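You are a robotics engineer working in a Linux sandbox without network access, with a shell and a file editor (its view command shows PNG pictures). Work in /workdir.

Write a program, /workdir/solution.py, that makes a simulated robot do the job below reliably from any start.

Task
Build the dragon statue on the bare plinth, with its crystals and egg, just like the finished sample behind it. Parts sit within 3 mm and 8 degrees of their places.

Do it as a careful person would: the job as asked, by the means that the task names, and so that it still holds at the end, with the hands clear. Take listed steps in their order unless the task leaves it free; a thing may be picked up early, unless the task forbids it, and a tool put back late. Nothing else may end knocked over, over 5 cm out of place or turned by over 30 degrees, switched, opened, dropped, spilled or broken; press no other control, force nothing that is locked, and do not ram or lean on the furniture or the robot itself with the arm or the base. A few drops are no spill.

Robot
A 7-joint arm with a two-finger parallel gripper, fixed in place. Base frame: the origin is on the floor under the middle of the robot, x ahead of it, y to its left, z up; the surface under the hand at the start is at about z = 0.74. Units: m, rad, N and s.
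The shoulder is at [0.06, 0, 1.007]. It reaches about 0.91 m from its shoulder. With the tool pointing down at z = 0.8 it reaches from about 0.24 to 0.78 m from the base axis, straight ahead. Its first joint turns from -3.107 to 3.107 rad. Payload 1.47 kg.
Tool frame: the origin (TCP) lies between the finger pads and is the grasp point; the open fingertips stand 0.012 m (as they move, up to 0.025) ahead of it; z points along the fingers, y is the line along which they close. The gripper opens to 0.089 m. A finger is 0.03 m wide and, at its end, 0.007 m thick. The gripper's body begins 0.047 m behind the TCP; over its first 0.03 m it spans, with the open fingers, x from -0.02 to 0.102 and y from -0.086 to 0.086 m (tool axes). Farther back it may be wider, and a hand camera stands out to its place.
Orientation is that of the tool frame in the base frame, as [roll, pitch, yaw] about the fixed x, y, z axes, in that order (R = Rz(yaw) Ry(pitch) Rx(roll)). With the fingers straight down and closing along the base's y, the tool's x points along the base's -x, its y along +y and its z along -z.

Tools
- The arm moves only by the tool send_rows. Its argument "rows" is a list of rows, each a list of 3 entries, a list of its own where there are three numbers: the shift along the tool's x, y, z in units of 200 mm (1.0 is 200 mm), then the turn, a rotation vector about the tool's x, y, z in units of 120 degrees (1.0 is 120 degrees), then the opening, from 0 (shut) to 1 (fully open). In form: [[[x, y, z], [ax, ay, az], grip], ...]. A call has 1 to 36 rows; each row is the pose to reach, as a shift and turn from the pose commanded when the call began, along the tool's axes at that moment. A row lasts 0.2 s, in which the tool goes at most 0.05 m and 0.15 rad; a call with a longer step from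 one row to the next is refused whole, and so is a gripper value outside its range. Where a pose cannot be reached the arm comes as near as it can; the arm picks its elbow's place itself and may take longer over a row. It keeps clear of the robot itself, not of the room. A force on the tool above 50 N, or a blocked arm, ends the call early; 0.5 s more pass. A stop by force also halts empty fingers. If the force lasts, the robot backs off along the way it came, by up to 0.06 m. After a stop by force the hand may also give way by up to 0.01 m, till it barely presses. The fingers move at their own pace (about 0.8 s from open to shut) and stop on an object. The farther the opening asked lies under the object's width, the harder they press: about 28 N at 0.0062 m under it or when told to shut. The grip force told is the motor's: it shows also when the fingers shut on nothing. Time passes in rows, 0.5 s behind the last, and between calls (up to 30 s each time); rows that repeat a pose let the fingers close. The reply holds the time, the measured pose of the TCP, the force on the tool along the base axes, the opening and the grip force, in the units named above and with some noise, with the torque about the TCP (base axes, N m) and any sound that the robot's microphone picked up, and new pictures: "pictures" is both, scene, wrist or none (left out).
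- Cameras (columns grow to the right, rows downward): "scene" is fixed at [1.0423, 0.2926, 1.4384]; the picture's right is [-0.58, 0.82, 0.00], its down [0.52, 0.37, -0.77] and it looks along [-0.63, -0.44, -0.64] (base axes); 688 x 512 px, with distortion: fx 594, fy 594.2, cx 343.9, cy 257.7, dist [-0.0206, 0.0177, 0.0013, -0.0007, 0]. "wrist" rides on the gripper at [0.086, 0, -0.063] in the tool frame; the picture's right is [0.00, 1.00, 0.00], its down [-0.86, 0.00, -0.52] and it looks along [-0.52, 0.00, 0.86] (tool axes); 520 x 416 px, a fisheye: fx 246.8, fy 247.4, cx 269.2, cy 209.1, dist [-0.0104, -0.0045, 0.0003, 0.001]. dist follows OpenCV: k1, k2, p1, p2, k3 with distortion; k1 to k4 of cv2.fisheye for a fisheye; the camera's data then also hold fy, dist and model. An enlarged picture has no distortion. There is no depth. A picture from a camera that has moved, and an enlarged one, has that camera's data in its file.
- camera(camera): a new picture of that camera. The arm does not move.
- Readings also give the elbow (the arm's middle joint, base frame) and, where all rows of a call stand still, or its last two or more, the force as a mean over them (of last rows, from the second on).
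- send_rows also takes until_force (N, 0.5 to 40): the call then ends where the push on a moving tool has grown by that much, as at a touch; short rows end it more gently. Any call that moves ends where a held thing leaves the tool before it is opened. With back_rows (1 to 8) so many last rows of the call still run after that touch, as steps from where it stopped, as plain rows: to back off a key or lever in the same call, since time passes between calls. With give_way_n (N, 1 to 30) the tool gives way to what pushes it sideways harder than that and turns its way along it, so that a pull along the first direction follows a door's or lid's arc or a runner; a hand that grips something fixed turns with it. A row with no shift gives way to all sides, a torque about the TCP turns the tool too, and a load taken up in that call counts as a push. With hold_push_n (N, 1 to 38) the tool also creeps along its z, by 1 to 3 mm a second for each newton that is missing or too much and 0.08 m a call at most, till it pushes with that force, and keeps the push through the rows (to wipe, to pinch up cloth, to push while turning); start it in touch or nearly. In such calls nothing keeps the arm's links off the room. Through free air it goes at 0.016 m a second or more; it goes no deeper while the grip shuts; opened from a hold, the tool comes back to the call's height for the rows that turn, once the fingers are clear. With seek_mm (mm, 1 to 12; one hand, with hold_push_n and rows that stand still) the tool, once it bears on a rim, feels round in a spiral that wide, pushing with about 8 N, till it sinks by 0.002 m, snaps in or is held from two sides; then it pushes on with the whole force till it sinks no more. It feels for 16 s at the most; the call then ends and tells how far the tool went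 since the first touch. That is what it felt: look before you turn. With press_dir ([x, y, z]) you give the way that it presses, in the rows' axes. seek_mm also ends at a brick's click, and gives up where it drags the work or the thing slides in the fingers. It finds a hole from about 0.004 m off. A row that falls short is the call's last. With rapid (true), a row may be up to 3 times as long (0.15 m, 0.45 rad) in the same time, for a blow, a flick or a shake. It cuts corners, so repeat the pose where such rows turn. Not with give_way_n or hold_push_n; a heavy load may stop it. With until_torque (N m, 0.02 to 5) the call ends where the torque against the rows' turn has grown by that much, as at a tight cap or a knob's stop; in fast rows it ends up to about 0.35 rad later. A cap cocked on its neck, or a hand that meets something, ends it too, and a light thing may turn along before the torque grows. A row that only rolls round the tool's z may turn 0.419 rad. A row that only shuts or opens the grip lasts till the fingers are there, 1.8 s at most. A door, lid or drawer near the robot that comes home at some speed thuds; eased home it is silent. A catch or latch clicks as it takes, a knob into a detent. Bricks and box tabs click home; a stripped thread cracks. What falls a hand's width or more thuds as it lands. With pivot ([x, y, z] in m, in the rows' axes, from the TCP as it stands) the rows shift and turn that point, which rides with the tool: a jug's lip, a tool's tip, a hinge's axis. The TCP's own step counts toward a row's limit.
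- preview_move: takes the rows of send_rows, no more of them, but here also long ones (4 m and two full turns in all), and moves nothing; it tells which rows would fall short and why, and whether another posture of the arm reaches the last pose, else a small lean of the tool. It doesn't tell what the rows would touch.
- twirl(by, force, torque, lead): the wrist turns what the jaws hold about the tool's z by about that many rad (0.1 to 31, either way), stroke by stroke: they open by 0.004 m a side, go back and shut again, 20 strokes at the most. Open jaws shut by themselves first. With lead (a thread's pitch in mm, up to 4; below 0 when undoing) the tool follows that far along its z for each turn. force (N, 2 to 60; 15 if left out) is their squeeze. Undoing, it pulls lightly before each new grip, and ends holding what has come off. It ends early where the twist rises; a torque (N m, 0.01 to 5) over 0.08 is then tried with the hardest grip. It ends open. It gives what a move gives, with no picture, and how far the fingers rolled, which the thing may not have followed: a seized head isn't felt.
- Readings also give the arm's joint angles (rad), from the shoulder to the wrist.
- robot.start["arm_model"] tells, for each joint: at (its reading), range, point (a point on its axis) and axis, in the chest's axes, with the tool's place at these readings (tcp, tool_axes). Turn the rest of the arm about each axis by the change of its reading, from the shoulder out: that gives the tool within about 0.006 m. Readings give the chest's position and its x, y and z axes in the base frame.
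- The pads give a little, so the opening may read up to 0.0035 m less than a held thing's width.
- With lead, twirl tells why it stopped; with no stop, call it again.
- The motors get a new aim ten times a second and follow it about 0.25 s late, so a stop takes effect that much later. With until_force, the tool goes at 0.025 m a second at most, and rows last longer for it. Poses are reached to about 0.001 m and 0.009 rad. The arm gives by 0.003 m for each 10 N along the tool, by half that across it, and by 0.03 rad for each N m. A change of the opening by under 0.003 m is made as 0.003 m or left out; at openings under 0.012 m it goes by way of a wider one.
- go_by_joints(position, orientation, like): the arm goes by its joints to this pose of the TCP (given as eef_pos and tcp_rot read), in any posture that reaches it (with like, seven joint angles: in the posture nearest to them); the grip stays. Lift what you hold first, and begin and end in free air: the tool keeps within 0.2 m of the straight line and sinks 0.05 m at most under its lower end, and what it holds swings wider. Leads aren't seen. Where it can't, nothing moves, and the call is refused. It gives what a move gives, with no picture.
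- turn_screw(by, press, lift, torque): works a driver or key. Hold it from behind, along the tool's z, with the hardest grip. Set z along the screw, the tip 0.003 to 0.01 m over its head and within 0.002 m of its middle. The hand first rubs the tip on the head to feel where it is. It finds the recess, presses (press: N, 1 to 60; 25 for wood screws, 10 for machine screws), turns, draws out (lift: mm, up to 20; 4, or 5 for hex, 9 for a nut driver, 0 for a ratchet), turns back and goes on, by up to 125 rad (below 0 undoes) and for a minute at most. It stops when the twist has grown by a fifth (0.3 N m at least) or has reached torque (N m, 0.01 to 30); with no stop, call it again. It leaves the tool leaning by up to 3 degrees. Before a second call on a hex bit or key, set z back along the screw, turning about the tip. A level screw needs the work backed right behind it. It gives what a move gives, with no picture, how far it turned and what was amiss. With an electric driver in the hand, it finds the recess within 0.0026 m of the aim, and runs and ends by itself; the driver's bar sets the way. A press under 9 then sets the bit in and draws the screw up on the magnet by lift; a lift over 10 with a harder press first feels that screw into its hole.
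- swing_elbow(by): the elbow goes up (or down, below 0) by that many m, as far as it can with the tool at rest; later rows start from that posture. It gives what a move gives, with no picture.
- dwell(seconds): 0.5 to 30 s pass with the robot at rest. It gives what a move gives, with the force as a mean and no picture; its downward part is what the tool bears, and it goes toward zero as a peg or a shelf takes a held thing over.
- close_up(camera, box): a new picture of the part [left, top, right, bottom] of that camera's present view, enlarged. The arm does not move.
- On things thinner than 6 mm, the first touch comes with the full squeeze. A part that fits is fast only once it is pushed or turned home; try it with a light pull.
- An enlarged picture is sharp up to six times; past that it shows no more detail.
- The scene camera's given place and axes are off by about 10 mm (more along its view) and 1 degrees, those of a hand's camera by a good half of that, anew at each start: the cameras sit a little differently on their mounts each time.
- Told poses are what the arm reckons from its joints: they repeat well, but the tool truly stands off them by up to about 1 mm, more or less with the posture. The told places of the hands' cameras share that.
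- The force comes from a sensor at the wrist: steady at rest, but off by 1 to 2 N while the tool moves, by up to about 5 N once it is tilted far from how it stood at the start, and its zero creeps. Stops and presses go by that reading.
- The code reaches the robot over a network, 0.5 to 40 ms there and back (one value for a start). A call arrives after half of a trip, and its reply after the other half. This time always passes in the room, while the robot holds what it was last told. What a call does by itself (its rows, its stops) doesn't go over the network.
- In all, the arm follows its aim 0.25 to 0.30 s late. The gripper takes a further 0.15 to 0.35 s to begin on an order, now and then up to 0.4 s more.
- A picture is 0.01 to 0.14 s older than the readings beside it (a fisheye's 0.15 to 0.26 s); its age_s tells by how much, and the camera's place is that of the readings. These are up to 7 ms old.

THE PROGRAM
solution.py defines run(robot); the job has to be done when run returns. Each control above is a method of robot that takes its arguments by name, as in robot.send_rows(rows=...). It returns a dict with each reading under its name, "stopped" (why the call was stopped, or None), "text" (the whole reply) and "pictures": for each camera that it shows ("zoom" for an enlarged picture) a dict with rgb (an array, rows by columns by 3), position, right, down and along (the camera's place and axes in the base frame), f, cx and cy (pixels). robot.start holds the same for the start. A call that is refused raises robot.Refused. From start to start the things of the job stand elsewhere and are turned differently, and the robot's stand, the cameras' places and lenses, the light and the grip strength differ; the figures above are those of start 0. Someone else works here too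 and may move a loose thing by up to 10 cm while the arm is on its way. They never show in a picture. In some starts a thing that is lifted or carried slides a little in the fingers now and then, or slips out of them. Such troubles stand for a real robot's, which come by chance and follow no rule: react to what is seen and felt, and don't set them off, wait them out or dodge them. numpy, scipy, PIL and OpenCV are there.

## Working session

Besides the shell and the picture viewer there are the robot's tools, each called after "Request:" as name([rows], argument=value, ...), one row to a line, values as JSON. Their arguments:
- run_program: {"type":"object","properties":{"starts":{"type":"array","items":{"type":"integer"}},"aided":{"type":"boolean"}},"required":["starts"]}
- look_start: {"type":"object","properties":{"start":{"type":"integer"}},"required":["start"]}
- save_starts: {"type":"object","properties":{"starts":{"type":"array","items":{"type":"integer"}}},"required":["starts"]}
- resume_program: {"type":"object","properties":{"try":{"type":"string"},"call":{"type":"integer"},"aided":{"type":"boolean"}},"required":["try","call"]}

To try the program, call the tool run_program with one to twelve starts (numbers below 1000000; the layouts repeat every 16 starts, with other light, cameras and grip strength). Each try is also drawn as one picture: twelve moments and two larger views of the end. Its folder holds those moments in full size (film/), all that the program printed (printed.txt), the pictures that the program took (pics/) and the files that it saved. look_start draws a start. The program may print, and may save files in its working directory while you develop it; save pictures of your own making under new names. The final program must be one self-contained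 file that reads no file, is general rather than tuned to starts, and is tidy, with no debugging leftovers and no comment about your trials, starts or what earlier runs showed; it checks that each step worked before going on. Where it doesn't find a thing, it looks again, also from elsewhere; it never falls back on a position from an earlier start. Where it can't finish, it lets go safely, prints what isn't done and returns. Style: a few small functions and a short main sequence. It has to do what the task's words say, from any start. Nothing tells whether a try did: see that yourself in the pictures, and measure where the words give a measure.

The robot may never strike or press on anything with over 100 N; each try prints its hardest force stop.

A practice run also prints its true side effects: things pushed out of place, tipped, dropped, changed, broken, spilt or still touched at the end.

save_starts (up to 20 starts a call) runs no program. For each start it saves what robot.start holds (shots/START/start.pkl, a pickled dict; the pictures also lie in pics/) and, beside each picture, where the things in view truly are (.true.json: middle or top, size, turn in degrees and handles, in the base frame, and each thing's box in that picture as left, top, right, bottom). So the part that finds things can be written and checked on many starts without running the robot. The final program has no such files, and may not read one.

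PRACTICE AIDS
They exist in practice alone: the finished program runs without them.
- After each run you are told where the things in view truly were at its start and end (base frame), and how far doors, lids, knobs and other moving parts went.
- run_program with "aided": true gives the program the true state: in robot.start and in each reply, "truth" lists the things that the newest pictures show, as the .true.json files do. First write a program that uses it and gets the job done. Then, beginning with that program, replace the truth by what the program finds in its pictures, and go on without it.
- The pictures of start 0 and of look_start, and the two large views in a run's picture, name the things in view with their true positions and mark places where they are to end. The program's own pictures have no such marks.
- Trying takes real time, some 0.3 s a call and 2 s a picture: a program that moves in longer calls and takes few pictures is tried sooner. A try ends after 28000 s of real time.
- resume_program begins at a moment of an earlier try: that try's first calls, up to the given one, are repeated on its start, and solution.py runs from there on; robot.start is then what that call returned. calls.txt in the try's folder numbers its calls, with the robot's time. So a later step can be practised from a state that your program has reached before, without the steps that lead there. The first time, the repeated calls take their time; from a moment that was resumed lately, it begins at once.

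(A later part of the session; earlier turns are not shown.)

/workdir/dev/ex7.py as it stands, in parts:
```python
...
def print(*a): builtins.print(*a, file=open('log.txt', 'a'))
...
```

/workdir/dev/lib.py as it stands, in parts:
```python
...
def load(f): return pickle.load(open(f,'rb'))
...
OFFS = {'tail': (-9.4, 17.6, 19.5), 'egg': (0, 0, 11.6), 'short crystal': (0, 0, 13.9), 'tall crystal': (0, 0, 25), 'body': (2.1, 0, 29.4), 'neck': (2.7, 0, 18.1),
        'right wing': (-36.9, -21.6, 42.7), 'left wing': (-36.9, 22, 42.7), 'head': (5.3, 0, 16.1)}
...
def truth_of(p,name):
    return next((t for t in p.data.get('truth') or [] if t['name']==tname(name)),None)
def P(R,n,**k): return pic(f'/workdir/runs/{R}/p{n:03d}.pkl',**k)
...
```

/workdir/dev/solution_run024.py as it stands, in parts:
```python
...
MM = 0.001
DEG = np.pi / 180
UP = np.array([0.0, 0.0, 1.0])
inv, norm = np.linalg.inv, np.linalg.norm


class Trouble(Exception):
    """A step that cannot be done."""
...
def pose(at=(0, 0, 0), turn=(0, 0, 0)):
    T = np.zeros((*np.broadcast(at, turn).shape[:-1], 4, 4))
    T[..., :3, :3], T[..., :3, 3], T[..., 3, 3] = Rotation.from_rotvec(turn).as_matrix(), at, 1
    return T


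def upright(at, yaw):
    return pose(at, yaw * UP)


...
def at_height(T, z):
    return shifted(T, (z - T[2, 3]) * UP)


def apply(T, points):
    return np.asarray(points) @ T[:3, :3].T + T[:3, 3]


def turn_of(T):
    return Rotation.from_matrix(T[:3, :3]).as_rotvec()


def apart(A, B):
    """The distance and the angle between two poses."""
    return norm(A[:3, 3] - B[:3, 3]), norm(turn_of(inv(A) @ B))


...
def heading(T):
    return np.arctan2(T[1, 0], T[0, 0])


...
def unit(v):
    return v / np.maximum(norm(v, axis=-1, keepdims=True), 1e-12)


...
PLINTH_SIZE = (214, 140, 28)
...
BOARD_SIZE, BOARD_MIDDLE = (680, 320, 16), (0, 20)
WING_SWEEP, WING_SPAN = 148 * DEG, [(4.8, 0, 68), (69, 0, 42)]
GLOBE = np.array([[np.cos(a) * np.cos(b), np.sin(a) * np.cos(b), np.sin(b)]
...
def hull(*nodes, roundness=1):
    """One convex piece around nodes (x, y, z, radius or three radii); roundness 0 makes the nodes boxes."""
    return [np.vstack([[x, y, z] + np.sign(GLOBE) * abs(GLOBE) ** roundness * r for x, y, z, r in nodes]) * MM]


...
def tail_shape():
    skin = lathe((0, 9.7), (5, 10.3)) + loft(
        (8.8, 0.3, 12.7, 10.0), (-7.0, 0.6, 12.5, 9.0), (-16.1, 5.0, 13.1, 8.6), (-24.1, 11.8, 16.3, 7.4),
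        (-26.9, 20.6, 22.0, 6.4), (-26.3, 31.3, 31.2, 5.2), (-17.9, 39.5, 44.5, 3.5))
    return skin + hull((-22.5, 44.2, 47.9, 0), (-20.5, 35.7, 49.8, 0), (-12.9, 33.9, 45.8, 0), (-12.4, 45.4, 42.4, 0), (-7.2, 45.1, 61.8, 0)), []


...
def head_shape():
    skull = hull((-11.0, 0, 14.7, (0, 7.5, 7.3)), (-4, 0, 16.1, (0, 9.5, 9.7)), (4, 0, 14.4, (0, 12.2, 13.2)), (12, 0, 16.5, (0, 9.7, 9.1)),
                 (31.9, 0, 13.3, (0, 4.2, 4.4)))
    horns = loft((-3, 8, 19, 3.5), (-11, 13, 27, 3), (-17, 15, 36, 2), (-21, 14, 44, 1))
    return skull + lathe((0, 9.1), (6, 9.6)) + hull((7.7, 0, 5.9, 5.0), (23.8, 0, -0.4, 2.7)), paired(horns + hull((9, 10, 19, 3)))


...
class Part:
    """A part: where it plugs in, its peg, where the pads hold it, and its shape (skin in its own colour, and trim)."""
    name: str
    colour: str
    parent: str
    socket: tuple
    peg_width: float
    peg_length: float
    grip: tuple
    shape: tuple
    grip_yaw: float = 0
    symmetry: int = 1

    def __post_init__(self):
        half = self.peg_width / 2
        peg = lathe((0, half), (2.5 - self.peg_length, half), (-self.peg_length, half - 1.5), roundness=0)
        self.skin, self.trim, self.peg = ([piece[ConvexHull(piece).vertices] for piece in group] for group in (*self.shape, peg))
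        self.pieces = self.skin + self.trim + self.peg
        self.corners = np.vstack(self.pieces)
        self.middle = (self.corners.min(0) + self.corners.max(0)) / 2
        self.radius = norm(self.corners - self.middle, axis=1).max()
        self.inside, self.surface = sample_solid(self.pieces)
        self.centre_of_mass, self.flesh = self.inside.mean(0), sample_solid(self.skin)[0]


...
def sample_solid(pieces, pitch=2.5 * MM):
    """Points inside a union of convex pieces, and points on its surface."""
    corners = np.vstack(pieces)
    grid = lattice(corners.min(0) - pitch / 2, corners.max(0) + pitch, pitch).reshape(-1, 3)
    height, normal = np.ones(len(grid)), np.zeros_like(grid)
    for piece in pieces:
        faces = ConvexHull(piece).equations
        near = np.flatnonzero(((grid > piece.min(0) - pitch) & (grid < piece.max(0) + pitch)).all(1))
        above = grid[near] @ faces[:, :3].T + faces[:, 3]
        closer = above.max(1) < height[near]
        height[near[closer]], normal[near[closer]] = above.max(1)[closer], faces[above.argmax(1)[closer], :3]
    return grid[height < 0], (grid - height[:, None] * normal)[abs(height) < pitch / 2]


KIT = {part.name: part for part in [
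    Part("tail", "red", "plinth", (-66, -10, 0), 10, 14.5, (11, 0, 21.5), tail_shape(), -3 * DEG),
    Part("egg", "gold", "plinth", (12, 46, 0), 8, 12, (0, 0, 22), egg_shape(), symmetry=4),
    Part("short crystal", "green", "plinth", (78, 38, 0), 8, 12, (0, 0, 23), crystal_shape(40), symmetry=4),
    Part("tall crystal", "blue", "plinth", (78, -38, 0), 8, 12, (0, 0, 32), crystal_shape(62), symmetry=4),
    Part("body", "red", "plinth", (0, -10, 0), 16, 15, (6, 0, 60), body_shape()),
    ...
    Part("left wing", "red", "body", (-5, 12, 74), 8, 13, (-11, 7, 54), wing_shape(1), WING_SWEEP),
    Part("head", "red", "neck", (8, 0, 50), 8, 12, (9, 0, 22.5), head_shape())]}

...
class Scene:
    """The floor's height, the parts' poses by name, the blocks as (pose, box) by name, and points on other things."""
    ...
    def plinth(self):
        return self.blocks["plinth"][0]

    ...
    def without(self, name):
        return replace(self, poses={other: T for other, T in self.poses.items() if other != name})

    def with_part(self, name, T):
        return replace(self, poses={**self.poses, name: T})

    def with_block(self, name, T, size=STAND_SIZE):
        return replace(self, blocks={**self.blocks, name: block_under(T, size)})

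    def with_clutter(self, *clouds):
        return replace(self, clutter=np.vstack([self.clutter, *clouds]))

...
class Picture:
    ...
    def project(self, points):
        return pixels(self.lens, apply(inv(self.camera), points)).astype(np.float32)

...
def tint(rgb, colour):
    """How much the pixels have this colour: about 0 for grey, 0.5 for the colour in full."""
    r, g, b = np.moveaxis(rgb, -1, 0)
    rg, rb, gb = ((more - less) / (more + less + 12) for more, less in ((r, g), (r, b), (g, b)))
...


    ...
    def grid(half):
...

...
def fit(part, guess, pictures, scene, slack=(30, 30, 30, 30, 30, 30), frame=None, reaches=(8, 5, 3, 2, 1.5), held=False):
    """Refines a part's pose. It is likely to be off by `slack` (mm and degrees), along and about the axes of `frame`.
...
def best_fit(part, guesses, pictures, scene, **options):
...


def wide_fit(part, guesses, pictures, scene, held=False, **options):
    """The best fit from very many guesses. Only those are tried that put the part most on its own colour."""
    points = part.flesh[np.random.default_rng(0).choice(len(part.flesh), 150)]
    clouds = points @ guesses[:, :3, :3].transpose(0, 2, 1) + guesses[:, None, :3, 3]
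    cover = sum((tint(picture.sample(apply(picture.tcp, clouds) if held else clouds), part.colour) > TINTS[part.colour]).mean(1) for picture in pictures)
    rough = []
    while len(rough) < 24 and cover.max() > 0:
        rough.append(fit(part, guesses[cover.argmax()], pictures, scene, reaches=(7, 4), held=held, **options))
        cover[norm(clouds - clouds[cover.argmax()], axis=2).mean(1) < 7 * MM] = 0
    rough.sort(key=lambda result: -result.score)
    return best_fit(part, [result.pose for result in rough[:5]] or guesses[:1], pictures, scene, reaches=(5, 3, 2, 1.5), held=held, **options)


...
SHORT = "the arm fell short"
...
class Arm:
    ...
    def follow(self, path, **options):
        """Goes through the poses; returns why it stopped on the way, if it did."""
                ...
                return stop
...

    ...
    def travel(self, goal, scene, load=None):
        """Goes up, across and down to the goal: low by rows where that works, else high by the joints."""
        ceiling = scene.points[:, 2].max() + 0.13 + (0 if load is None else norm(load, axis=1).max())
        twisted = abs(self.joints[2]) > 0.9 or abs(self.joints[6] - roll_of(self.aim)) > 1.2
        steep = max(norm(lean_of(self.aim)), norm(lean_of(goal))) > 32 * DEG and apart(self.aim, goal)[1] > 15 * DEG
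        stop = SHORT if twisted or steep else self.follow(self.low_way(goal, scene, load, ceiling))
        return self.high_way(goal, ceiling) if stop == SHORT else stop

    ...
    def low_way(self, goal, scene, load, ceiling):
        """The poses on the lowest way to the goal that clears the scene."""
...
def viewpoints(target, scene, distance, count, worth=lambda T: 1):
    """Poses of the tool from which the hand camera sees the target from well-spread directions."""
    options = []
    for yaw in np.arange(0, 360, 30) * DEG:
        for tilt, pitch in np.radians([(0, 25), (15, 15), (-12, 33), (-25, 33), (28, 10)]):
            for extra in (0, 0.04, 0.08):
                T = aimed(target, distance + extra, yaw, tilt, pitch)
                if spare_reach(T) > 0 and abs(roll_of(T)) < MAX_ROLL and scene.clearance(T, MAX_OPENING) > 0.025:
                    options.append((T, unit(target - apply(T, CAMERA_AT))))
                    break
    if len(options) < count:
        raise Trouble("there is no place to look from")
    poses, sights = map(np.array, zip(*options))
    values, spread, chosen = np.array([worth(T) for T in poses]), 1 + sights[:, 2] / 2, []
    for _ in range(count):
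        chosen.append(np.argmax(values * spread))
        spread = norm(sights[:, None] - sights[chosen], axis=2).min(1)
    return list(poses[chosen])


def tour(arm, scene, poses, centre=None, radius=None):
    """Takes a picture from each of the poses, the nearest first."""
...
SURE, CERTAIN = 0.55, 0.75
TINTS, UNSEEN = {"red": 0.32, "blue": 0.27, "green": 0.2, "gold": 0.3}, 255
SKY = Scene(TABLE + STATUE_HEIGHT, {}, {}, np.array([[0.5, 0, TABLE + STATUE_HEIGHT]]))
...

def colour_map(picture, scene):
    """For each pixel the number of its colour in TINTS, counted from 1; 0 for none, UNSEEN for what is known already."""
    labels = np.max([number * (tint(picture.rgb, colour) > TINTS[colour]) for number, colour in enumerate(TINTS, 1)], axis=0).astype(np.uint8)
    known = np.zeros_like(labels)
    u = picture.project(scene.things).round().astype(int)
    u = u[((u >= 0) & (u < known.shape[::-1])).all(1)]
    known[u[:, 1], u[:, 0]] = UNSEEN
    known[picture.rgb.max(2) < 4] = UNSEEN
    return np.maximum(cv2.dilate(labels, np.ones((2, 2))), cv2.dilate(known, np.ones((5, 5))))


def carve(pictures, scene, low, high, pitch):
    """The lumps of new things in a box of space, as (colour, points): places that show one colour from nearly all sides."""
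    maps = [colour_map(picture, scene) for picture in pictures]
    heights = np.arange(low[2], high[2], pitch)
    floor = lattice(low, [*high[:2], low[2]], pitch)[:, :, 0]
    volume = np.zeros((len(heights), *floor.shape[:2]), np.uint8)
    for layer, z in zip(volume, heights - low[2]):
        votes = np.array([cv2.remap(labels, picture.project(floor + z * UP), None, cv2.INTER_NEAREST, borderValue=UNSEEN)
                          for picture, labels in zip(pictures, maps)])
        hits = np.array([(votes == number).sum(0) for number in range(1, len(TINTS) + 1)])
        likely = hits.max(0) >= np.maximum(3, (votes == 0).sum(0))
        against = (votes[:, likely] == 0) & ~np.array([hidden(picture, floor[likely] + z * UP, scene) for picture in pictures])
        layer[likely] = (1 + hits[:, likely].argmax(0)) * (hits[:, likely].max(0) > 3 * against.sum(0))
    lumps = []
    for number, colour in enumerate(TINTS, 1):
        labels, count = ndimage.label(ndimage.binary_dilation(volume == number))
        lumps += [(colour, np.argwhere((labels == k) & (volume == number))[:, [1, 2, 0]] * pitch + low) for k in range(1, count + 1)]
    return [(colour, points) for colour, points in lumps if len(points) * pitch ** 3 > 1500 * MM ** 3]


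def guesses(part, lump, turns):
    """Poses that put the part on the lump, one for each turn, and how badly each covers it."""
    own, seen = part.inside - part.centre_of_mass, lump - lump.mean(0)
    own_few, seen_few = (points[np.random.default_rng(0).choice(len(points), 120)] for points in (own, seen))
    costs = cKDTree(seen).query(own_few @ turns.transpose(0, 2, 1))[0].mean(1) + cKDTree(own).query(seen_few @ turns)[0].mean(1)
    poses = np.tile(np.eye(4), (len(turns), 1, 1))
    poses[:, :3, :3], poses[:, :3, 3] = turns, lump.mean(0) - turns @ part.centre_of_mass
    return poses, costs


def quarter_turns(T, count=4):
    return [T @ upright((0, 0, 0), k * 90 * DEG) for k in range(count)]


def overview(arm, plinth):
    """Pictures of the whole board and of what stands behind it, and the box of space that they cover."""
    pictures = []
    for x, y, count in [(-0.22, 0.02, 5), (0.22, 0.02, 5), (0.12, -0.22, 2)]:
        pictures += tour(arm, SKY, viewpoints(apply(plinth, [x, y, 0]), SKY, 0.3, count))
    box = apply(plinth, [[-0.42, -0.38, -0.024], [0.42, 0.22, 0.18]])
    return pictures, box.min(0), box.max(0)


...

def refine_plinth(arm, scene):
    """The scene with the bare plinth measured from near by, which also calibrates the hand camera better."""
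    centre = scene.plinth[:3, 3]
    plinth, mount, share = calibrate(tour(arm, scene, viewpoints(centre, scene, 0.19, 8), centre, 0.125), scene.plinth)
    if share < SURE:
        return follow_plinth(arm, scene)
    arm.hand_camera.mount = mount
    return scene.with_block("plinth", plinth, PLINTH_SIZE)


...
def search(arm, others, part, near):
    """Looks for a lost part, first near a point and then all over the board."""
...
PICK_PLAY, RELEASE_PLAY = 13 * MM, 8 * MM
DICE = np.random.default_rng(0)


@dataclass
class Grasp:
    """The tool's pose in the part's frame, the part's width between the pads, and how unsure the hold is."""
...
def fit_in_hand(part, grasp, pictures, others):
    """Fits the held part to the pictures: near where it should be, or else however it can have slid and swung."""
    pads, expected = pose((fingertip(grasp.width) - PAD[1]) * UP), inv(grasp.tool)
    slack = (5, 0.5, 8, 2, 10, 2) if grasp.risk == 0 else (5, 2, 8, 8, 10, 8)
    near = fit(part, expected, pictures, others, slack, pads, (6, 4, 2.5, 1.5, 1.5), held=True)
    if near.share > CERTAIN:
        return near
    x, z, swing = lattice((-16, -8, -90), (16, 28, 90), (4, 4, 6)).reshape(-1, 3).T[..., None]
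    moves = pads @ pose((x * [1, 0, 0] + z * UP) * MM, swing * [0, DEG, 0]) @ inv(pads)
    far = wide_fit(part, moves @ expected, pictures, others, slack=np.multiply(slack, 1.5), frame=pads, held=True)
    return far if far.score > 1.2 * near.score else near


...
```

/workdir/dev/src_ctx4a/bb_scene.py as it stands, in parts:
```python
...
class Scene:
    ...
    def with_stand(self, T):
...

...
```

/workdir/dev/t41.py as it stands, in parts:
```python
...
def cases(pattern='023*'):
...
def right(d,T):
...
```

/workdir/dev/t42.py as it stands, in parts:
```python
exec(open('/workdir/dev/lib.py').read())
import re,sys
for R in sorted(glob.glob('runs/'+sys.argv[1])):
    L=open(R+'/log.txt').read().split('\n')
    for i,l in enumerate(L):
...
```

```bash
cd /workdir && python3 - <<'E'
import re
def sub(f,a,b,n=1):
    s=open(f'src/{f}.py').read(); assert s.count(a)>=1,(f,a); assert n!=1 or s.count(a)==1,(f,a,s.count(a)); open(f'src/{f}.py','w').write(s.replace(a,b))
def between(f,a,b,new):
    s=open(f'src/{f}.py').read(); i=s.index(a); j=s.index(b,i) if b else len(s); open(f'src/{f}.py','w').write(s[:i]+new+s[j:])
sub('a_geom','inv, norm = np.linalg.inv, np.linalg.norm\n','DICE = np.random.default_rng(0)\ninv, norm = np.linalg.inv, np.linalg.norm\n')
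sub('a_geom','''def turn_of(T):''','''def apply_each(poses, points):
    return points @ poses[:, :3, :3].transpose(0, 2, 1) + poses[:, None, :3, 3]


def turn_of(T):''')
sub('b_kit','WING_SWEEP, WING_SPAN = 148 * DEG, [(4.8, 0, 68), (69, 0, 42)]','WING_SWEEP, WING_POST, POST_SIZE = 148 * DEG, (30, 0, 15), (10, 14, 33)')
sub('b_kit','''    return skin + hull((-22.5, 44.2, 47.9, 0), (-20.5, 35.7, 49.8, 0), (-12.9, 33.9, 45.8, 0), (-12.4, 45.4, 42.4, 0), (-7.2, 45.1, 61.8, 0)), []''',
'''    return skin, hull((-22.5, 44.2, 47.9, 0), (-20.5, 35.7, 49.8, 0), (-12.9, 33.9, 45.8, 0), (-12.4, 45.4, 42.4, 0), (-7.2, 45.1, 61.8, 0))''')
sub('b_kit','''    symmetry: int = 1
''','''    symmetry: int = 1
    hard_trim: bool = False
''')
sub('b_kit','''        self.inside, self.surface = sample_solid(self.pieces)
        self.centre_of_mass, self.flesh = self.inside.mean(0), sample_solid(self.skin)[0]
''','''        self.inside, self.surface, _ = sample_solid(self.pieces)
        self.centre_of_mass = self.inside.mean(0)
        self.solid = sample_solid(self.skin + self.peg + self.trim * self.hard_trim)[1]
        self.marks, self.normals = DICE.choice(np.array(sample_solid(self.skin)[1:]), 90, axis=1)
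''')
sub('b_kit','''"""Points inside a union of convex pieces, and points on its surface."""''','''"""Points inside a union of convex pieces, points on its surface, and its normals there."""''')
sub('b_kit','''    return grid[height < 0], (grid - height[:, None] * normal)[abs(height) < pitch / 2]''','''    shell = abs(height) < pitch / 2
    return grid[height < 0], (grid - height[:, None] * normal)[shell], normal[shell]''')
sub('b_kit','(9, 0, 22.5), head_shape())','(9, 0, 22.5), head_shape(), hard_trim=True)')
between('e_fit','def wide_fit(',None,'''def known(picture, scene):
    """The pixels that show a thing of the scene, or lie outside the lens's circle."""
    mask, u = (picture.rgb.max(2) < 4).astype(np.uint8), picture.project(scene.things).round().astype(int)
    u = u[((u >= 0) & (u < mask.shape[::-1])).all(1)]
    mask[u[:, 1], u[:, 0]] = 1
    return cv2.dilate(mask, np.ones((5, 5))) > 0


def likeness(part, pictures, scene, blur, held=False):
    """A function that tells for many poses how well the part's colour shows inside their outlines and not around them."""
    shades = [np.clip(tint(picture.rgb, part.colour) / 0.4, 0, 1) - 0.4 for picture in pictures]
    shades = [cv2.GaussianBlur(shade * ~known(picture, scene), (0, 0), blur * picture.lens["f"]) for picture, shade in zip(pictures, shades)]

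    def judge(poses):
        total = 0
        for picture, shade in zip(pictures, shades):
            placed = picture.tcp @ poses if held else poses
            within, around = (apply_each(placed, part.marks + out * MM * part.normals) for out in (-1, 5))
            rim = np.exp(-((around - within) @ unit(picture.eye - within[0, 0]) / (2 * MM)) ** 2)
            within, around = (cv2.remap(shade, picture.project(points), None, cv2.INTER_LINEAR) for points in (within, around))
            total += within.mean(1) - np.average(around, 1, rim) / 2
        return total

    return judge


def swarm(part, centre, pictures, scene):
    """Random poses round a point, jostled till they look most like the part; the likeliest come first."""
    poses = pose(DICE.normal(centre, part.radius / 5, (2000, 3)), Rotation.random(2000, DICE).as_rotvec())
    offset = pose(-part.centre_of_mass)
    for stride, rounds, survivors in [(0.2, 10, 500), (0.1, 18, 200), (0.05, 26, 200)]:
        judge = likeness(part, pictures, scene, 0.6 * stride * part.radius / (0.15 + part.radius))
        scores = judge(poses @ offset)
        for _ in range(rounds):
            shift, turn = DICE.normal(0, stride, (2, len(poses), 3)) * DICE.uniform(0.2, 1, (2, len(poses), 1))
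            trials = poses @ pose(0.6 * part.radius * shift, turn)
            better = (marks := judge(trials @ offset)) > scores
            poses[better], scores[better] = trials[better], marks[better]
        poses = poses[np.argsort(-scores)[:survivors]]
    return poses @ offset


def wide_fit(part, guesses, pictures, scene, **options):
    """The best fit from very many guesses, of which the first that differ are tried."""
    clouds, untried, rough = apply_each(guesses, part.marks[:20]), np.ones(len(guesses), bool), []
    while len(rough) < 24 and untried.any():
        rough.append(fit(part, guesses[untried.argmax()], pictures, scene, reaches=(7, 4), **options))
        untried &= norm(clouds - clouds[untried.argmax()], axis=2).mean(1) > min(7 * MM, part.radius / 6)
    rough.sort(key=lambda result: -result.score)
    return best_fit(part, [result.pose for result in rough[:6]], pictures, scene, reaches=(5, 3, 2, 1.5), **options)


''')
between('g_find','def colour_map(','def carve(','''def colour_map(picture, scene):
    """For each pixel the number of its colour in TINTS, counted from 1; 0 for none, UNSEEN for what is known already."""
    labels = np.max([number * (tint(picture.rgb, colour) > TINTS[colour]) for number, colour in enumerate(TINTS, 1)], axis=0).astype(np.uint8)
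    return np.where(known(picture, scene), UNSEEN, cv2.dilate(labels, np.ones((2, 2))))


''')
sub('i_hand','''    moves = pads @ pose((x * [1, 0, 0] + z * UP) * MM, swing * [0, DEG, 0]) @ inv(pads)
    far = wide_fit(part, moves @ expected, pictures, others, slack=np.multiply(slack, 1.5), frame=pads, held=True)''',
'''    guesses = pads @ pose((x * [1, 0, 0] + z * UP) * MM, swing * [0, DEG, 0]) @ inv(pads) @ expected
    order = np.argsort(-likeness(part, pictures, others, 0.002, held=True)(guesses))
    far = wide_fit(part, guesses[order], pictures, others, slack=np.multiply(slack, 1.5), frame=pads, held=True)''')
sub('h_plan','DICE = np.random.default_rng(0)\n','')
E
cat > dev/t43.py <<'E'
exec(open('/workdir/dev/t41.py').read().split('def skin_normals')[0])
for d in cases():
    if right(d,d.pose) and not (d.name in sys.argv[1:]): continue
    pics=d.pics(); t=time.time(); poses=swarm(d.part,d.lump.mean(0),pics,d.others); t1=time.time()-t
    r=wide_fit(d.part,poses,pics,d.others); k=[i for i,T in enumerate(poses) if norm(apply(T,d.part.marks)-apply(r.pose,d.part.marks),axis=1).mean()<6*MM]
    print(d.R[-2:],d.k,d.name,'%.1fs %.1fs'%(t1,time.time()-t-t1),'%.2f'%r.share,right(d,r.pose),len(k),k[:1],flush=True)
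E
timeout 570 python3 dev/t43.py tail
```

```text
70 1 tail 2.5s 4.5s 0.84 True 12 [0]
70 29 right wing 2.3s 8.4s 0.83 True 1 [1]
70 34 right wing 2.3s 9.1s 0.82 True 1 [13]
70 38 left wing 2.4s 8.0s 0.86 True 0 []
71 1 tail 2.0s 4.7s 0.85 True 19 [0]
71 3 tail 2.5s 4.4s 0.87 True 7 [0]
71 11 tail 2.3s 4.5s 0.83 True 35 [0]
71 32 left wing 2.3s 9.0s 0.90 True 4 [0]
72 1 tail 2.2s 4.6s 0.87 True 8 [0]
72 8 tail 2.3s 4.4s 0.80 True 11 [0]
72 11 tail 2.2s 4.2s 0.85 True 24 [0]
72 28 body 2.1s 8.8s 0.80 True 2 [2]
72 29 body 2.2s 8.7s 0.82 True 3 [2]
73 1 tail 2.2s 4.7s 0.87 True 18 [0]
73 34 right wing 2.6s 9.7s 0.84 True 0 []
74 1 tail 2.3s 4.7s 0.86 True 23 [0]
74 34 right wing 2.4s 9.0s 0.89 True 3 [0]
74 65 head 2.3s 3.7s 0.90 True 22 [0]
75 1 tail 2.3s 4.8s 0.83 True 19 [0]
75 7 tail 2.4s 5.1s 0.86 True 11 [0]
75 35 right wing 2.3s 8.3s 0.84 True 1 [1]
76 32 right wing 2.2s 9.0s 0.82 True 3 [0]
76 35 right wing 2.2s 8.8s 0.84 True 2 [2]
76 51 head 2.2s 3.5s 0.82 True 8 [15]
77 1 tail 2.3s 4.3s 0.88 True 14 [0]
77 7 tail 2.6s 4.4s 0.84 True 19 [0]
77 10 tail 2.3s 5.0s 0.85 True 6 [0]
77 31 right wing 2.2s 8.7s 0.78 True 3 [1]
77 41 left wing 2.3s 8.9s 0.87 True 3 [0]
77 42 left wing 2.4s 9.0s 0.86 True 1 [0]
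```

```bash
cd /workdir && cat > dev/t44.py <<'E'
exec(open('/workdir/dev/t41.py').read().split('def skin_normals')[0])
def swarm2(part, centre, pictures, scene,N,stages,bl):
    poses = pose(DICE.normal(centre, part.radius / 5, (N, 3)), Rotation.random(N, DICE).as_rotvec())
    offset = pose(-part.centre_of_mass)
    for stride, rounds, survivors in stages:
        judge = likeness(part, pictures, scene, bl * stride * part.radius / (0.15 + part.radius))
        scores = judge(poses @ offset)
        for _ in range(rounds):
            shift, turn = DICE.normal(0, stride, (2, len(poses), 3)) * DICE.uniform(0.2, 1, (2, len(poses), 1))
            trials = poses @ pose(0.6 * part.radius * shift, turn)
            better = (marks := judge(trials @ offset)) > scores
            poses[better], scores[better] = trials[better], marks[better]
        poses = poses[np.argsort(-scores)[:survivors]]
    return poses @ offset
V={'a':(2000,[(0.3,25,600),(0.15,40,200),(0.06,60,200)],.3),'b':(2000,[(0.3,25,600),(0.15,40,200),(0.06,60,200)],.5),'c':(1000,[(0.4,50,500),(0.2,50,200),(0.07,60,200)],.2)}
ref={}
for d in cases():
    if (d.R[-2:],d.k) not in [('70',29),('70',34),('70',38),('72',28),('73',34),('75',35),('76',35),('76',51),('77',42)]: continue
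    pics=d.pics(); out=[]; res={}
    for n,v in V.items():
        t=time.time(); res[n]=swarm2(d.part,d.lump.mean(0),pics,d.others,*v); t1=time.time()-t
    r=wide_fit(d.part,res['a'],pics,d.others)
    for n,poses in res.items():
        k=[i for i,T in enumerate(poses) if norm(apply(T,d.part.marks)-apply(r.pose,d.part.marks),axis=1).mean()<6*MM]; out.append(f'{n}: {len(k)} {k[:1]}')
    print(d.R[-2:],d.k,d.name,'%.1fs'%t1,'%.2f'%r.share,right(d,r.pose),*out,flush=True)
E
timeout 570 python3 dev/t44.py
```

```text
70 29 right wing 4.7s 0.83 True a: 8 [0] b: 9 [0] c: 8 [0]
70 34 right wing 4.5s 0.82 True a: 17 [0] b: 18 [0] c: 14 [1]
70 38 left wing 5.1s 0.86 True a: 4 [13] b: 8 [24] c: 2 [45]
72 28 body 4.4s 0.80 True a: 8 [0] b: 9 [4] c: 9 [0]
73 34 right wing 4.5s 0.84 True a: 7 [3] b: 9 [3] c: 6 [6]
75 35 right wing 4.7s 0.85 True a: 4 [1] b: 5 [3] c: 6 [0]
76 35 right wing 4.7s 0.84 True a: 9 [1] b: 6 [4] c: 10 [1]
76 51 head 4.6s 0.82 True a: 29 [25] b: 9 [47] c: 12 [11]
77 42 left wing 4.8s 0.86 True a: 13 [0] b: 16 [0] c: 9 [0]
```

```bash
cd /workdir && sed -i 's/\[(0.2, 10, 500), (0.1, 18, 200), (0.05, 26, 200)\]/[(0.3, 25, 600), (0.15, 40, 200), (0.06, 60, 200)]/; s/0.6 \* stride \* part.radius \/ (0.15/0.3 * stride * part.radius \/ (0.15/' src/e_fit.py && cat > dev/t45.py <<'E'
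exec(open('/workdir/dev/lib.py').read())
import re
part=KIT['tail']; sk,fin=tail_shape(); old=replace(part,shape=(sk+fin,[]))
for R in sorted(glob.glob('runs/02[23]*')):
    r=R[5:]; sc=Scene(**load(R+'/after_tail.pkl')[0]); others=sc.without('tail'); s=r[-2:]
    for l in [l for l in open(R+'/log.txt') if 'locate tail' in l][:2]:
        m=re.search(r'tail \S+ \[(.*?)\] yaw (\S+) tilt (\S+).* p(\d+)',l); n=int(m[4])
        if float(m[3])>5: continue
        T=upright(np.array(m[1].split(),float)*MM+[.001,.001,0],(float(m[2])+3)*DEG); pics=[P(r,k) for k in range(n-2,n+1)]
        a,b=(fit(p,T,pics,others,slack=(20,20,20,15,15,5)) for p in (old,part)); alt=max(fit(part,Q,pics,others,slack=(20,20,20,15,15,5)).share for Q in quarter_turns(T)[1:])
        s+=' | %.2f %.2f alt %.2f d %s yaw %.1f %.1f'%(a.share,b.share,alt,(b.pose-a.pose)[:3,3]/MM,heading(a.pose)/DEG,heading(b.pose)/DEG)
    print(s)
E
python3 dev/t45.py; cat > dev/t46.py <<'E'
exec(open('/workdir/dev/lib.py').read())
for f in sorted(glob.glob('runs/02[23]*/k*_hand.pkl')):
    d=NS(**load(f)); r=f.split('/')[1]; part=KIT[d.part]; g=Grasp(d.tool,d.width,d.risk); moved=apart(d.pose,inv(d.tool))
    if not (d.part=='tail' and r<'023' or moved[0]>6*MM or moved[1]>10*DEG): continue
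    pics=[P(r,n) for n in d.pictures]; t=time.time(); res=fit_in_hand(part,g,pics,Scene(**d.others)); e=apart(res.pose,d.pose); tr=truth_of(pics[-1],d.part)
    err=[norm(apply(pics[-1].tcp@T,np.array(OFFS[d.part])*MM)-tr['centre'])/MM for T in (d.pose,res.pose)] if tr else [0,0]
    print(r[-2:],f[-12:-9],d.part,'moved %.0f %.0f'%(moved[0]/MM,moved[1]/DEG),'%.2f'%res.share,'diff %.1f %.1f'%(e[0]/MM,e[1]/DEG),'err %.1f %.1f'%tuple(err),'%.0fs'%(time.time()-t))
E
timeout 400 python3 dev/t46.py
```

```text
62 | 0.88 0.91 alt 0.34 d [ 0.   -0.05 -0.01] yaw 90.5 90.5 | 0.92 0.94 alt 0.28 d [-0.11 -0.02 -0.01] yaw 89.9 89.6
63 | 0.85 0.86 alt 0.36 d [ 0.07  0.15 -0.12] yaw 90.7 91.4 | 0.88 0.87 alt 0.34 d [-0.02  0.15  0.07] yaw 90.4 90.6
64 | 0.84 0.85 alt 0.35 d [0.1  0.05 0.04] yaw 90.4 90.8 | 0.89 0.91 alt 0.24 d [ 0.14  0.34 -0.09] yaw 90.9 91.6
65 | 0.90 0.93 alt 0.36 d [ 0.03  0.06 -0.02] yaw 89.4 89.6 | 0.91 0.94 alt 0.35 d [ 0.05  0.02 -0.05] yaw 90.0 90.2
66 | 0.82 0.84 alt 0.34 d [0.15 0.4  0.06] yaw 89.6 90.2 | 0.90 0.93 alt 0.28 d [ 0.1   0.21 -0.07] yaw 89.2 89.8
67 | 0.86 0.88 alt 0.34 d [0.21 0.11 0.03] yaw 90.1 90.8 | 0.85 0.83 alt 0.34 d [0.02 0.06 0.04] yaw 90.2 90.5
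68 | 0.86 0.86 alt 0.33 d [ 0.02 -0.11  0.  ] yaw 89.8 89.9 | 0.90 0.90 alt 0.30 d [0.15 0.29 0.01] yaw 89.9 90.5
69 | 0.84 0.85 alt 0.34 d [ 0.03 -0.1   0.01] yaw 90.0 90.2 | 0.88 0.89 alt 0.25 d [ 0.03 -0.07  0.03] yaw 89.8 89.9
70 | 0.83 0.84 alt 0.33 d [ 0.16 -0.02 -0.04] yaw 91.4 91.9 | 0.89 0.91 alt 0.38 d [ 0.1  -0.21  0.  ] yaw 90.5 90.6
71 | 0.91 0.90 alt 0.31 d [-0.02  0.03  0.02] yaw 90.0 90.1
72 | 0.86 0.89 alt 0.33 d [0.06 0.07 0.06] yaw 89.4 89.7
73 | 0.90 0.92 alt 0.34 d [0.08 0.35 0.04] yaw 90.2 90.8
74 | 0.82 0.81 alt 0.32 d [ 0.06  0.02 -0.  ] yaw 90.5 90.7
75 | 0.88 0.89 alt 0.37 d [ 0.12 -0.24  0.02] yaw 90.5 90.7
76 | 0.89 0.91 alt 0.30 d [ 0.07 -0.01  0.  ] yaw 89.0 89.3
77 | 0.88 0.91 alt 0.39 d [-0.09 -0.1  -0.01] yaw 89.8 89.8
62 001 tail moved 1 1 0.93 diff 0.0 0.0 err 0.9 0.9 0s
62 006 body moved 8 4 0.89 diff 0.0 0.0 err 1.7 1.7 0s
63 001 tail moved 1 1 0.89 diff 0.0 0.0 err 0.6 0.6 0s
64 001 tail moved 1 2 0.87 diff 0.1 0.2 err 1.2 1.3 0s
65 001 tail moved 1 1 0.85 diff 0.2 0.2 err 1.2 1.1 0s
66 001 tail moved 1 1 0.90 diff 0.0 0.0 err 1.4 1.4 0s
67 001 tail moved 1 3 0.87 diff 0.2 0.3 err 1.6 1.7 0s
68 001 tail moved 2 4 0.88 diff 0.2 0.1 err 1.8 1.9 0s
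69 001 tail moved 1 3 0.87 diff 0.4 0.9 err 0.8 1.2 0s
70 040 left wing moved 6 13 0.94 diff 0.0 0.0 err 2.4 2.4 0s
71 015 short crystal moved 7 2 0.83 diff 0.0 0.0 err 1.2 1.2 0s
72 005 tail moved 3 31 0.90 diff 0.2 0.3 err 1.1 1.0 3s
74 026 neck moved 7 28 0.91 diff 0.0 0.0 err 1.3 1.3 0s
74 044 head moved 4 12 0.40 diff 2.4 6.7 err 16.9 20.3 3s
74 045 head moved 14 14 0.32 diff 9.0 10.3 err 12.6 10.7 3s
74 047 head moved 76 79 0.24 diff 36.4 23.0 err 58.8 33.0 3s
74 048 head moved 19 25 0.31 diff 1.4 7.9 err 18.3 19.6 3s
74 050 head moved 72 71 0.24 diff 45.0 32.9 err 58.2 26.7 3s
74 051 head moved 17 23 0.30 diff 0.4 2.3 err 17.2 17.2 3s
74 053 head moved 81 87 0.33 diff 57.3 63.3 err 59.9 26.2 3s
74 054 head moved 19 24 0.30 diff 1.0 3.5 err 13.3 13.3 3s
74 056 head moved 79 81 0.33 diff 56.0 57.8 err 61.4 27.0 3s
74 057 head moved 20 27 0.32 diff 0.3 1.2 err 13.6 13.6 3s
75 003 tail moved 3 17 0.83 diff 0.3 0.5 err 0.6 0.5 0s
75 026 neck moved 9 8 0.85 diff 0.0 0.0 err 0.6 0.6 0s
75 032 neck moved 10 12 0.88 diff 0.1 0.4 err 1.3 1.3 3s
75 043 head moved 13 15 0.93 diff 0.0 0.0 err 1.2 1.2 0s
76 038 right wing moved 9 9 0.82 diff 0.0 0.0 err 1.7 1.7 0s
76 040 right wing moved 6 6 0.86 diff 0.0 0.0 err 2.1 2.1 0s
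76 047 left wing moved 9 3 0.94 diff 0.0 0.0 err 2.2 2.2 6s
77 026 tall crystal moved 15 23 0.94 diff 0.0 0.0 err 1.2 1.2 3s
```

```bash
cd /workdir && cat > dev/ed.py <<'E'
def sub(f,a,b,n=1):
    s=open(f'/workdir/src/{f}.py').read(); assert s.count(a)>=1,(f,a); assert n!=1 or s.count(a)==1,(f,a,s.count(a)); open(f'/workdir/src/{f}.py','w').write(s.replace(a,b))
def between(f,a,b,new):
    s=open(f'/workdir/src/{f}.py').read(); i=s.index(a); j=s.index(b,i) if b else len(s); open(f'/workdir/src/{f}.py','w').write(s[:i]+new+s[j:])
E
python3 - <<'E'
exec(open('/workdir/dev/ed.py').read())
sub('e_fit','blur * picture.lens["f"])','blur * len(shade))')
sub('e_fit','def swarm(part, centre, pictures, scene):','def swarm(part, centre, pictures, scene, held=False):')
sub('e_fit','0.3 * stride * part.radius / (0.15 + part.radius))','0.12 * stride, held)')
sub('i_hand','''    order = np.argsort(-likeness(part, pictures, others, 0.002, held=True)(guesses))
    far = wide_fit(part, guesses[order], pictures, others, slack=np.multiply(slack, 1.5), frame=pads, held=True)
    return far if far.score > 1.2 * near.score else near''','''    order = np.argsort(-likeness(part, pictures, others, 0.01, held=True)(guesses))
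    far = wide_fit(part, guesses[order], pictures, others, slack=np.multiply(slack, 1.5), frame=pads, held=True)
    if far.share < SURE:
        far = wide_fit(part, swarm(part, apply(expected, part.centre_of_mass), pictures, others, held=True), pictures, others, held=True)
    return far if far.score > 1.2 * near.score else near''')
E
sed -i "s/if not (d.part=='tail' and r<'023' or moved/if not (moved/" dev/t46.py; timeout 500 python3 dev/t46.py | grep -v " 0s$"
```

```text
72 005 tail moved 3 31 0.90 diff 0.2 0.3 err 1.1 1.0 4s
74 044 head moved 4 12 0.91 diff 24.8 24.2 err 16.9 1.6 9s
74 045 head moved 14 14 0.86 diff 16.1 9.6 err 12.6 2.7 9s
74 047 head moved 76 79 0.91 diff 79.2 73.6 err 58.8 2.1 9s
74 048 head moved 19 25 0.89 diff 23.6 20.4 err 18.3 1.4 8s
74 050 head moved 72 71 0.95 diff 74.9 61.8 err 58.2 2.4 8s
74 051 head moved 17 23 0.91 diff 23.3 20.6 err 17.2 1.6 8s
74 053 head moved 81 87 0.91 diff 79.5 73.1 err 59.9 1.7 9s
74 054 head moved 19 24 0.89 diff 16.5 10.5 err 13.3 2.0 8s
74 056 head moved 79 81 0.91 diff 78.9 67.5 err 61.4 1.4 8s
74 057 head moved 20 27 0.91 diff 15.6 10.4 err 13.6 1.8 8s
75 032 neck moved 10 12 0.88 diff 0.1 0.4 err 1.3 1.3 3s
76 047 left wing moved 9 3 0.94 diff 0.0 0.0 err 2.2 2.2 6s
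77 026 tall crystal moved 15 23 0.94 diff 0.0 0.0 err 1.2 1.2 3s
```

```bash
cd /workdir && python3 - <<'E'
exec(open('/workdir/dev/ed.py').read())
# ---- arm
sub('f_arm','''        stop = SHORT if twisted or steep else self.follow(self.low_way(goal, scene, load, ceiling))''','''        stop = SHORT if load is None and (twisted or steep) else self.follow(self.low_way(goal, scene, load, ceiling))''')
sub('f_arm','''    if len(options) < count:
        raise Trouble("there is no place to look from")
''','''    if len(options) <= count:
        return [T for T, _ in options]
''')
# ---- find
between('g_find','def guesses(part','def quarter_turns','''def misfit(part, T, lump):
    """How badly the part at T covers the lump."""
    own = apply(T, part.inside)
    return cKDTree(lump).query(DICE.choice(own, 200))[0].mean() + cKDTree(own).query(DICE.choice(lump, 200))[0].mean()


''')
between('g_find','def overview(','def refine_plinth','''def stand_on(scene, part, lump):
    """The poses in which the part can stand where the lump is, square to the plinth."""
    middle = upright(lump.mean(0), heading(scene.plinth))
    return [at_height(T @ pose(-part.centre_of_mass), scene.stand_top) for T in quarter_turns(middle, 4 // part.symmetry)]


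def survey(arm, plinth):
    """The scene with each part on its stand; what stands off the board is clutter."""
    board = plinth @ pose(np.array([*BOARD_MIDDLE, -PLINTH_SIZE[2]]) * MM)
    scene = Scene(board[2, 3] - BOARD_SIZE[2] * MM, {}, {}, np.zeros((0, 3)))
    scene = scene.with_block("board", board, BOARD_SIZE).with_block("plinth", plinth, PLINTH_SIZE)
    pictures, lumps, around = [], [], []
    for x, y, count in [(-0.22, 0.02, 5), (0.22, 0.02, 5), (0.12, -0.22, 2)]:
        pictures += tour(arm, SKY, viewpoints(apply(plinth, [x, y, 0]), SKY, 0.3, count))
    box = apply(plinth, [[-0.42, -0.38, -0.024], [0.42, 0.22, 0.18]])
    for colour, lump in carve(pictures, scene, box.min(0), box.max(0), 4 * MM):
        on_board = (abs(apply(inv(board), lump.mean(0))[:2]) < np.array(BOARD_SIZE[:2]) / 2 * MM).all()
        (lumps if on_board else around).append((colour, lump))
    parts = list(KIT.values())
    costs = np.array([[min(misfit(part, T, lump) for T in stand_on(scene, part, lump)) + (colour != part.colour) for colour, lump in lumps]
                      for part in parts])
    for i, k in zip(*linear_sum_assignment(costs)):
        if costs[i, k] < 1:
            T = best_fit(parts[i], stand_on(scene, parts[i], lumps[k][1]), pictures, scene, slack=(20, 20, 1, 0, 0, 0), reaches=(6, 4, 3)).pose
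            scene = scene.with_part(parts[i].name, T).with_stand(parts[i], T)
    return scene.with_clutter(*(lump[::3] for _, lump in around))


''')
E
git diff --stat 2>/dev/null; grep -n "guesses(" src/*.py
```

```text
src/g_find.py:158:    poses, costs = guesses(part, np.vstack(finer or [lump]), Rotation.random(4000, random_state=0).as_matrix())
```

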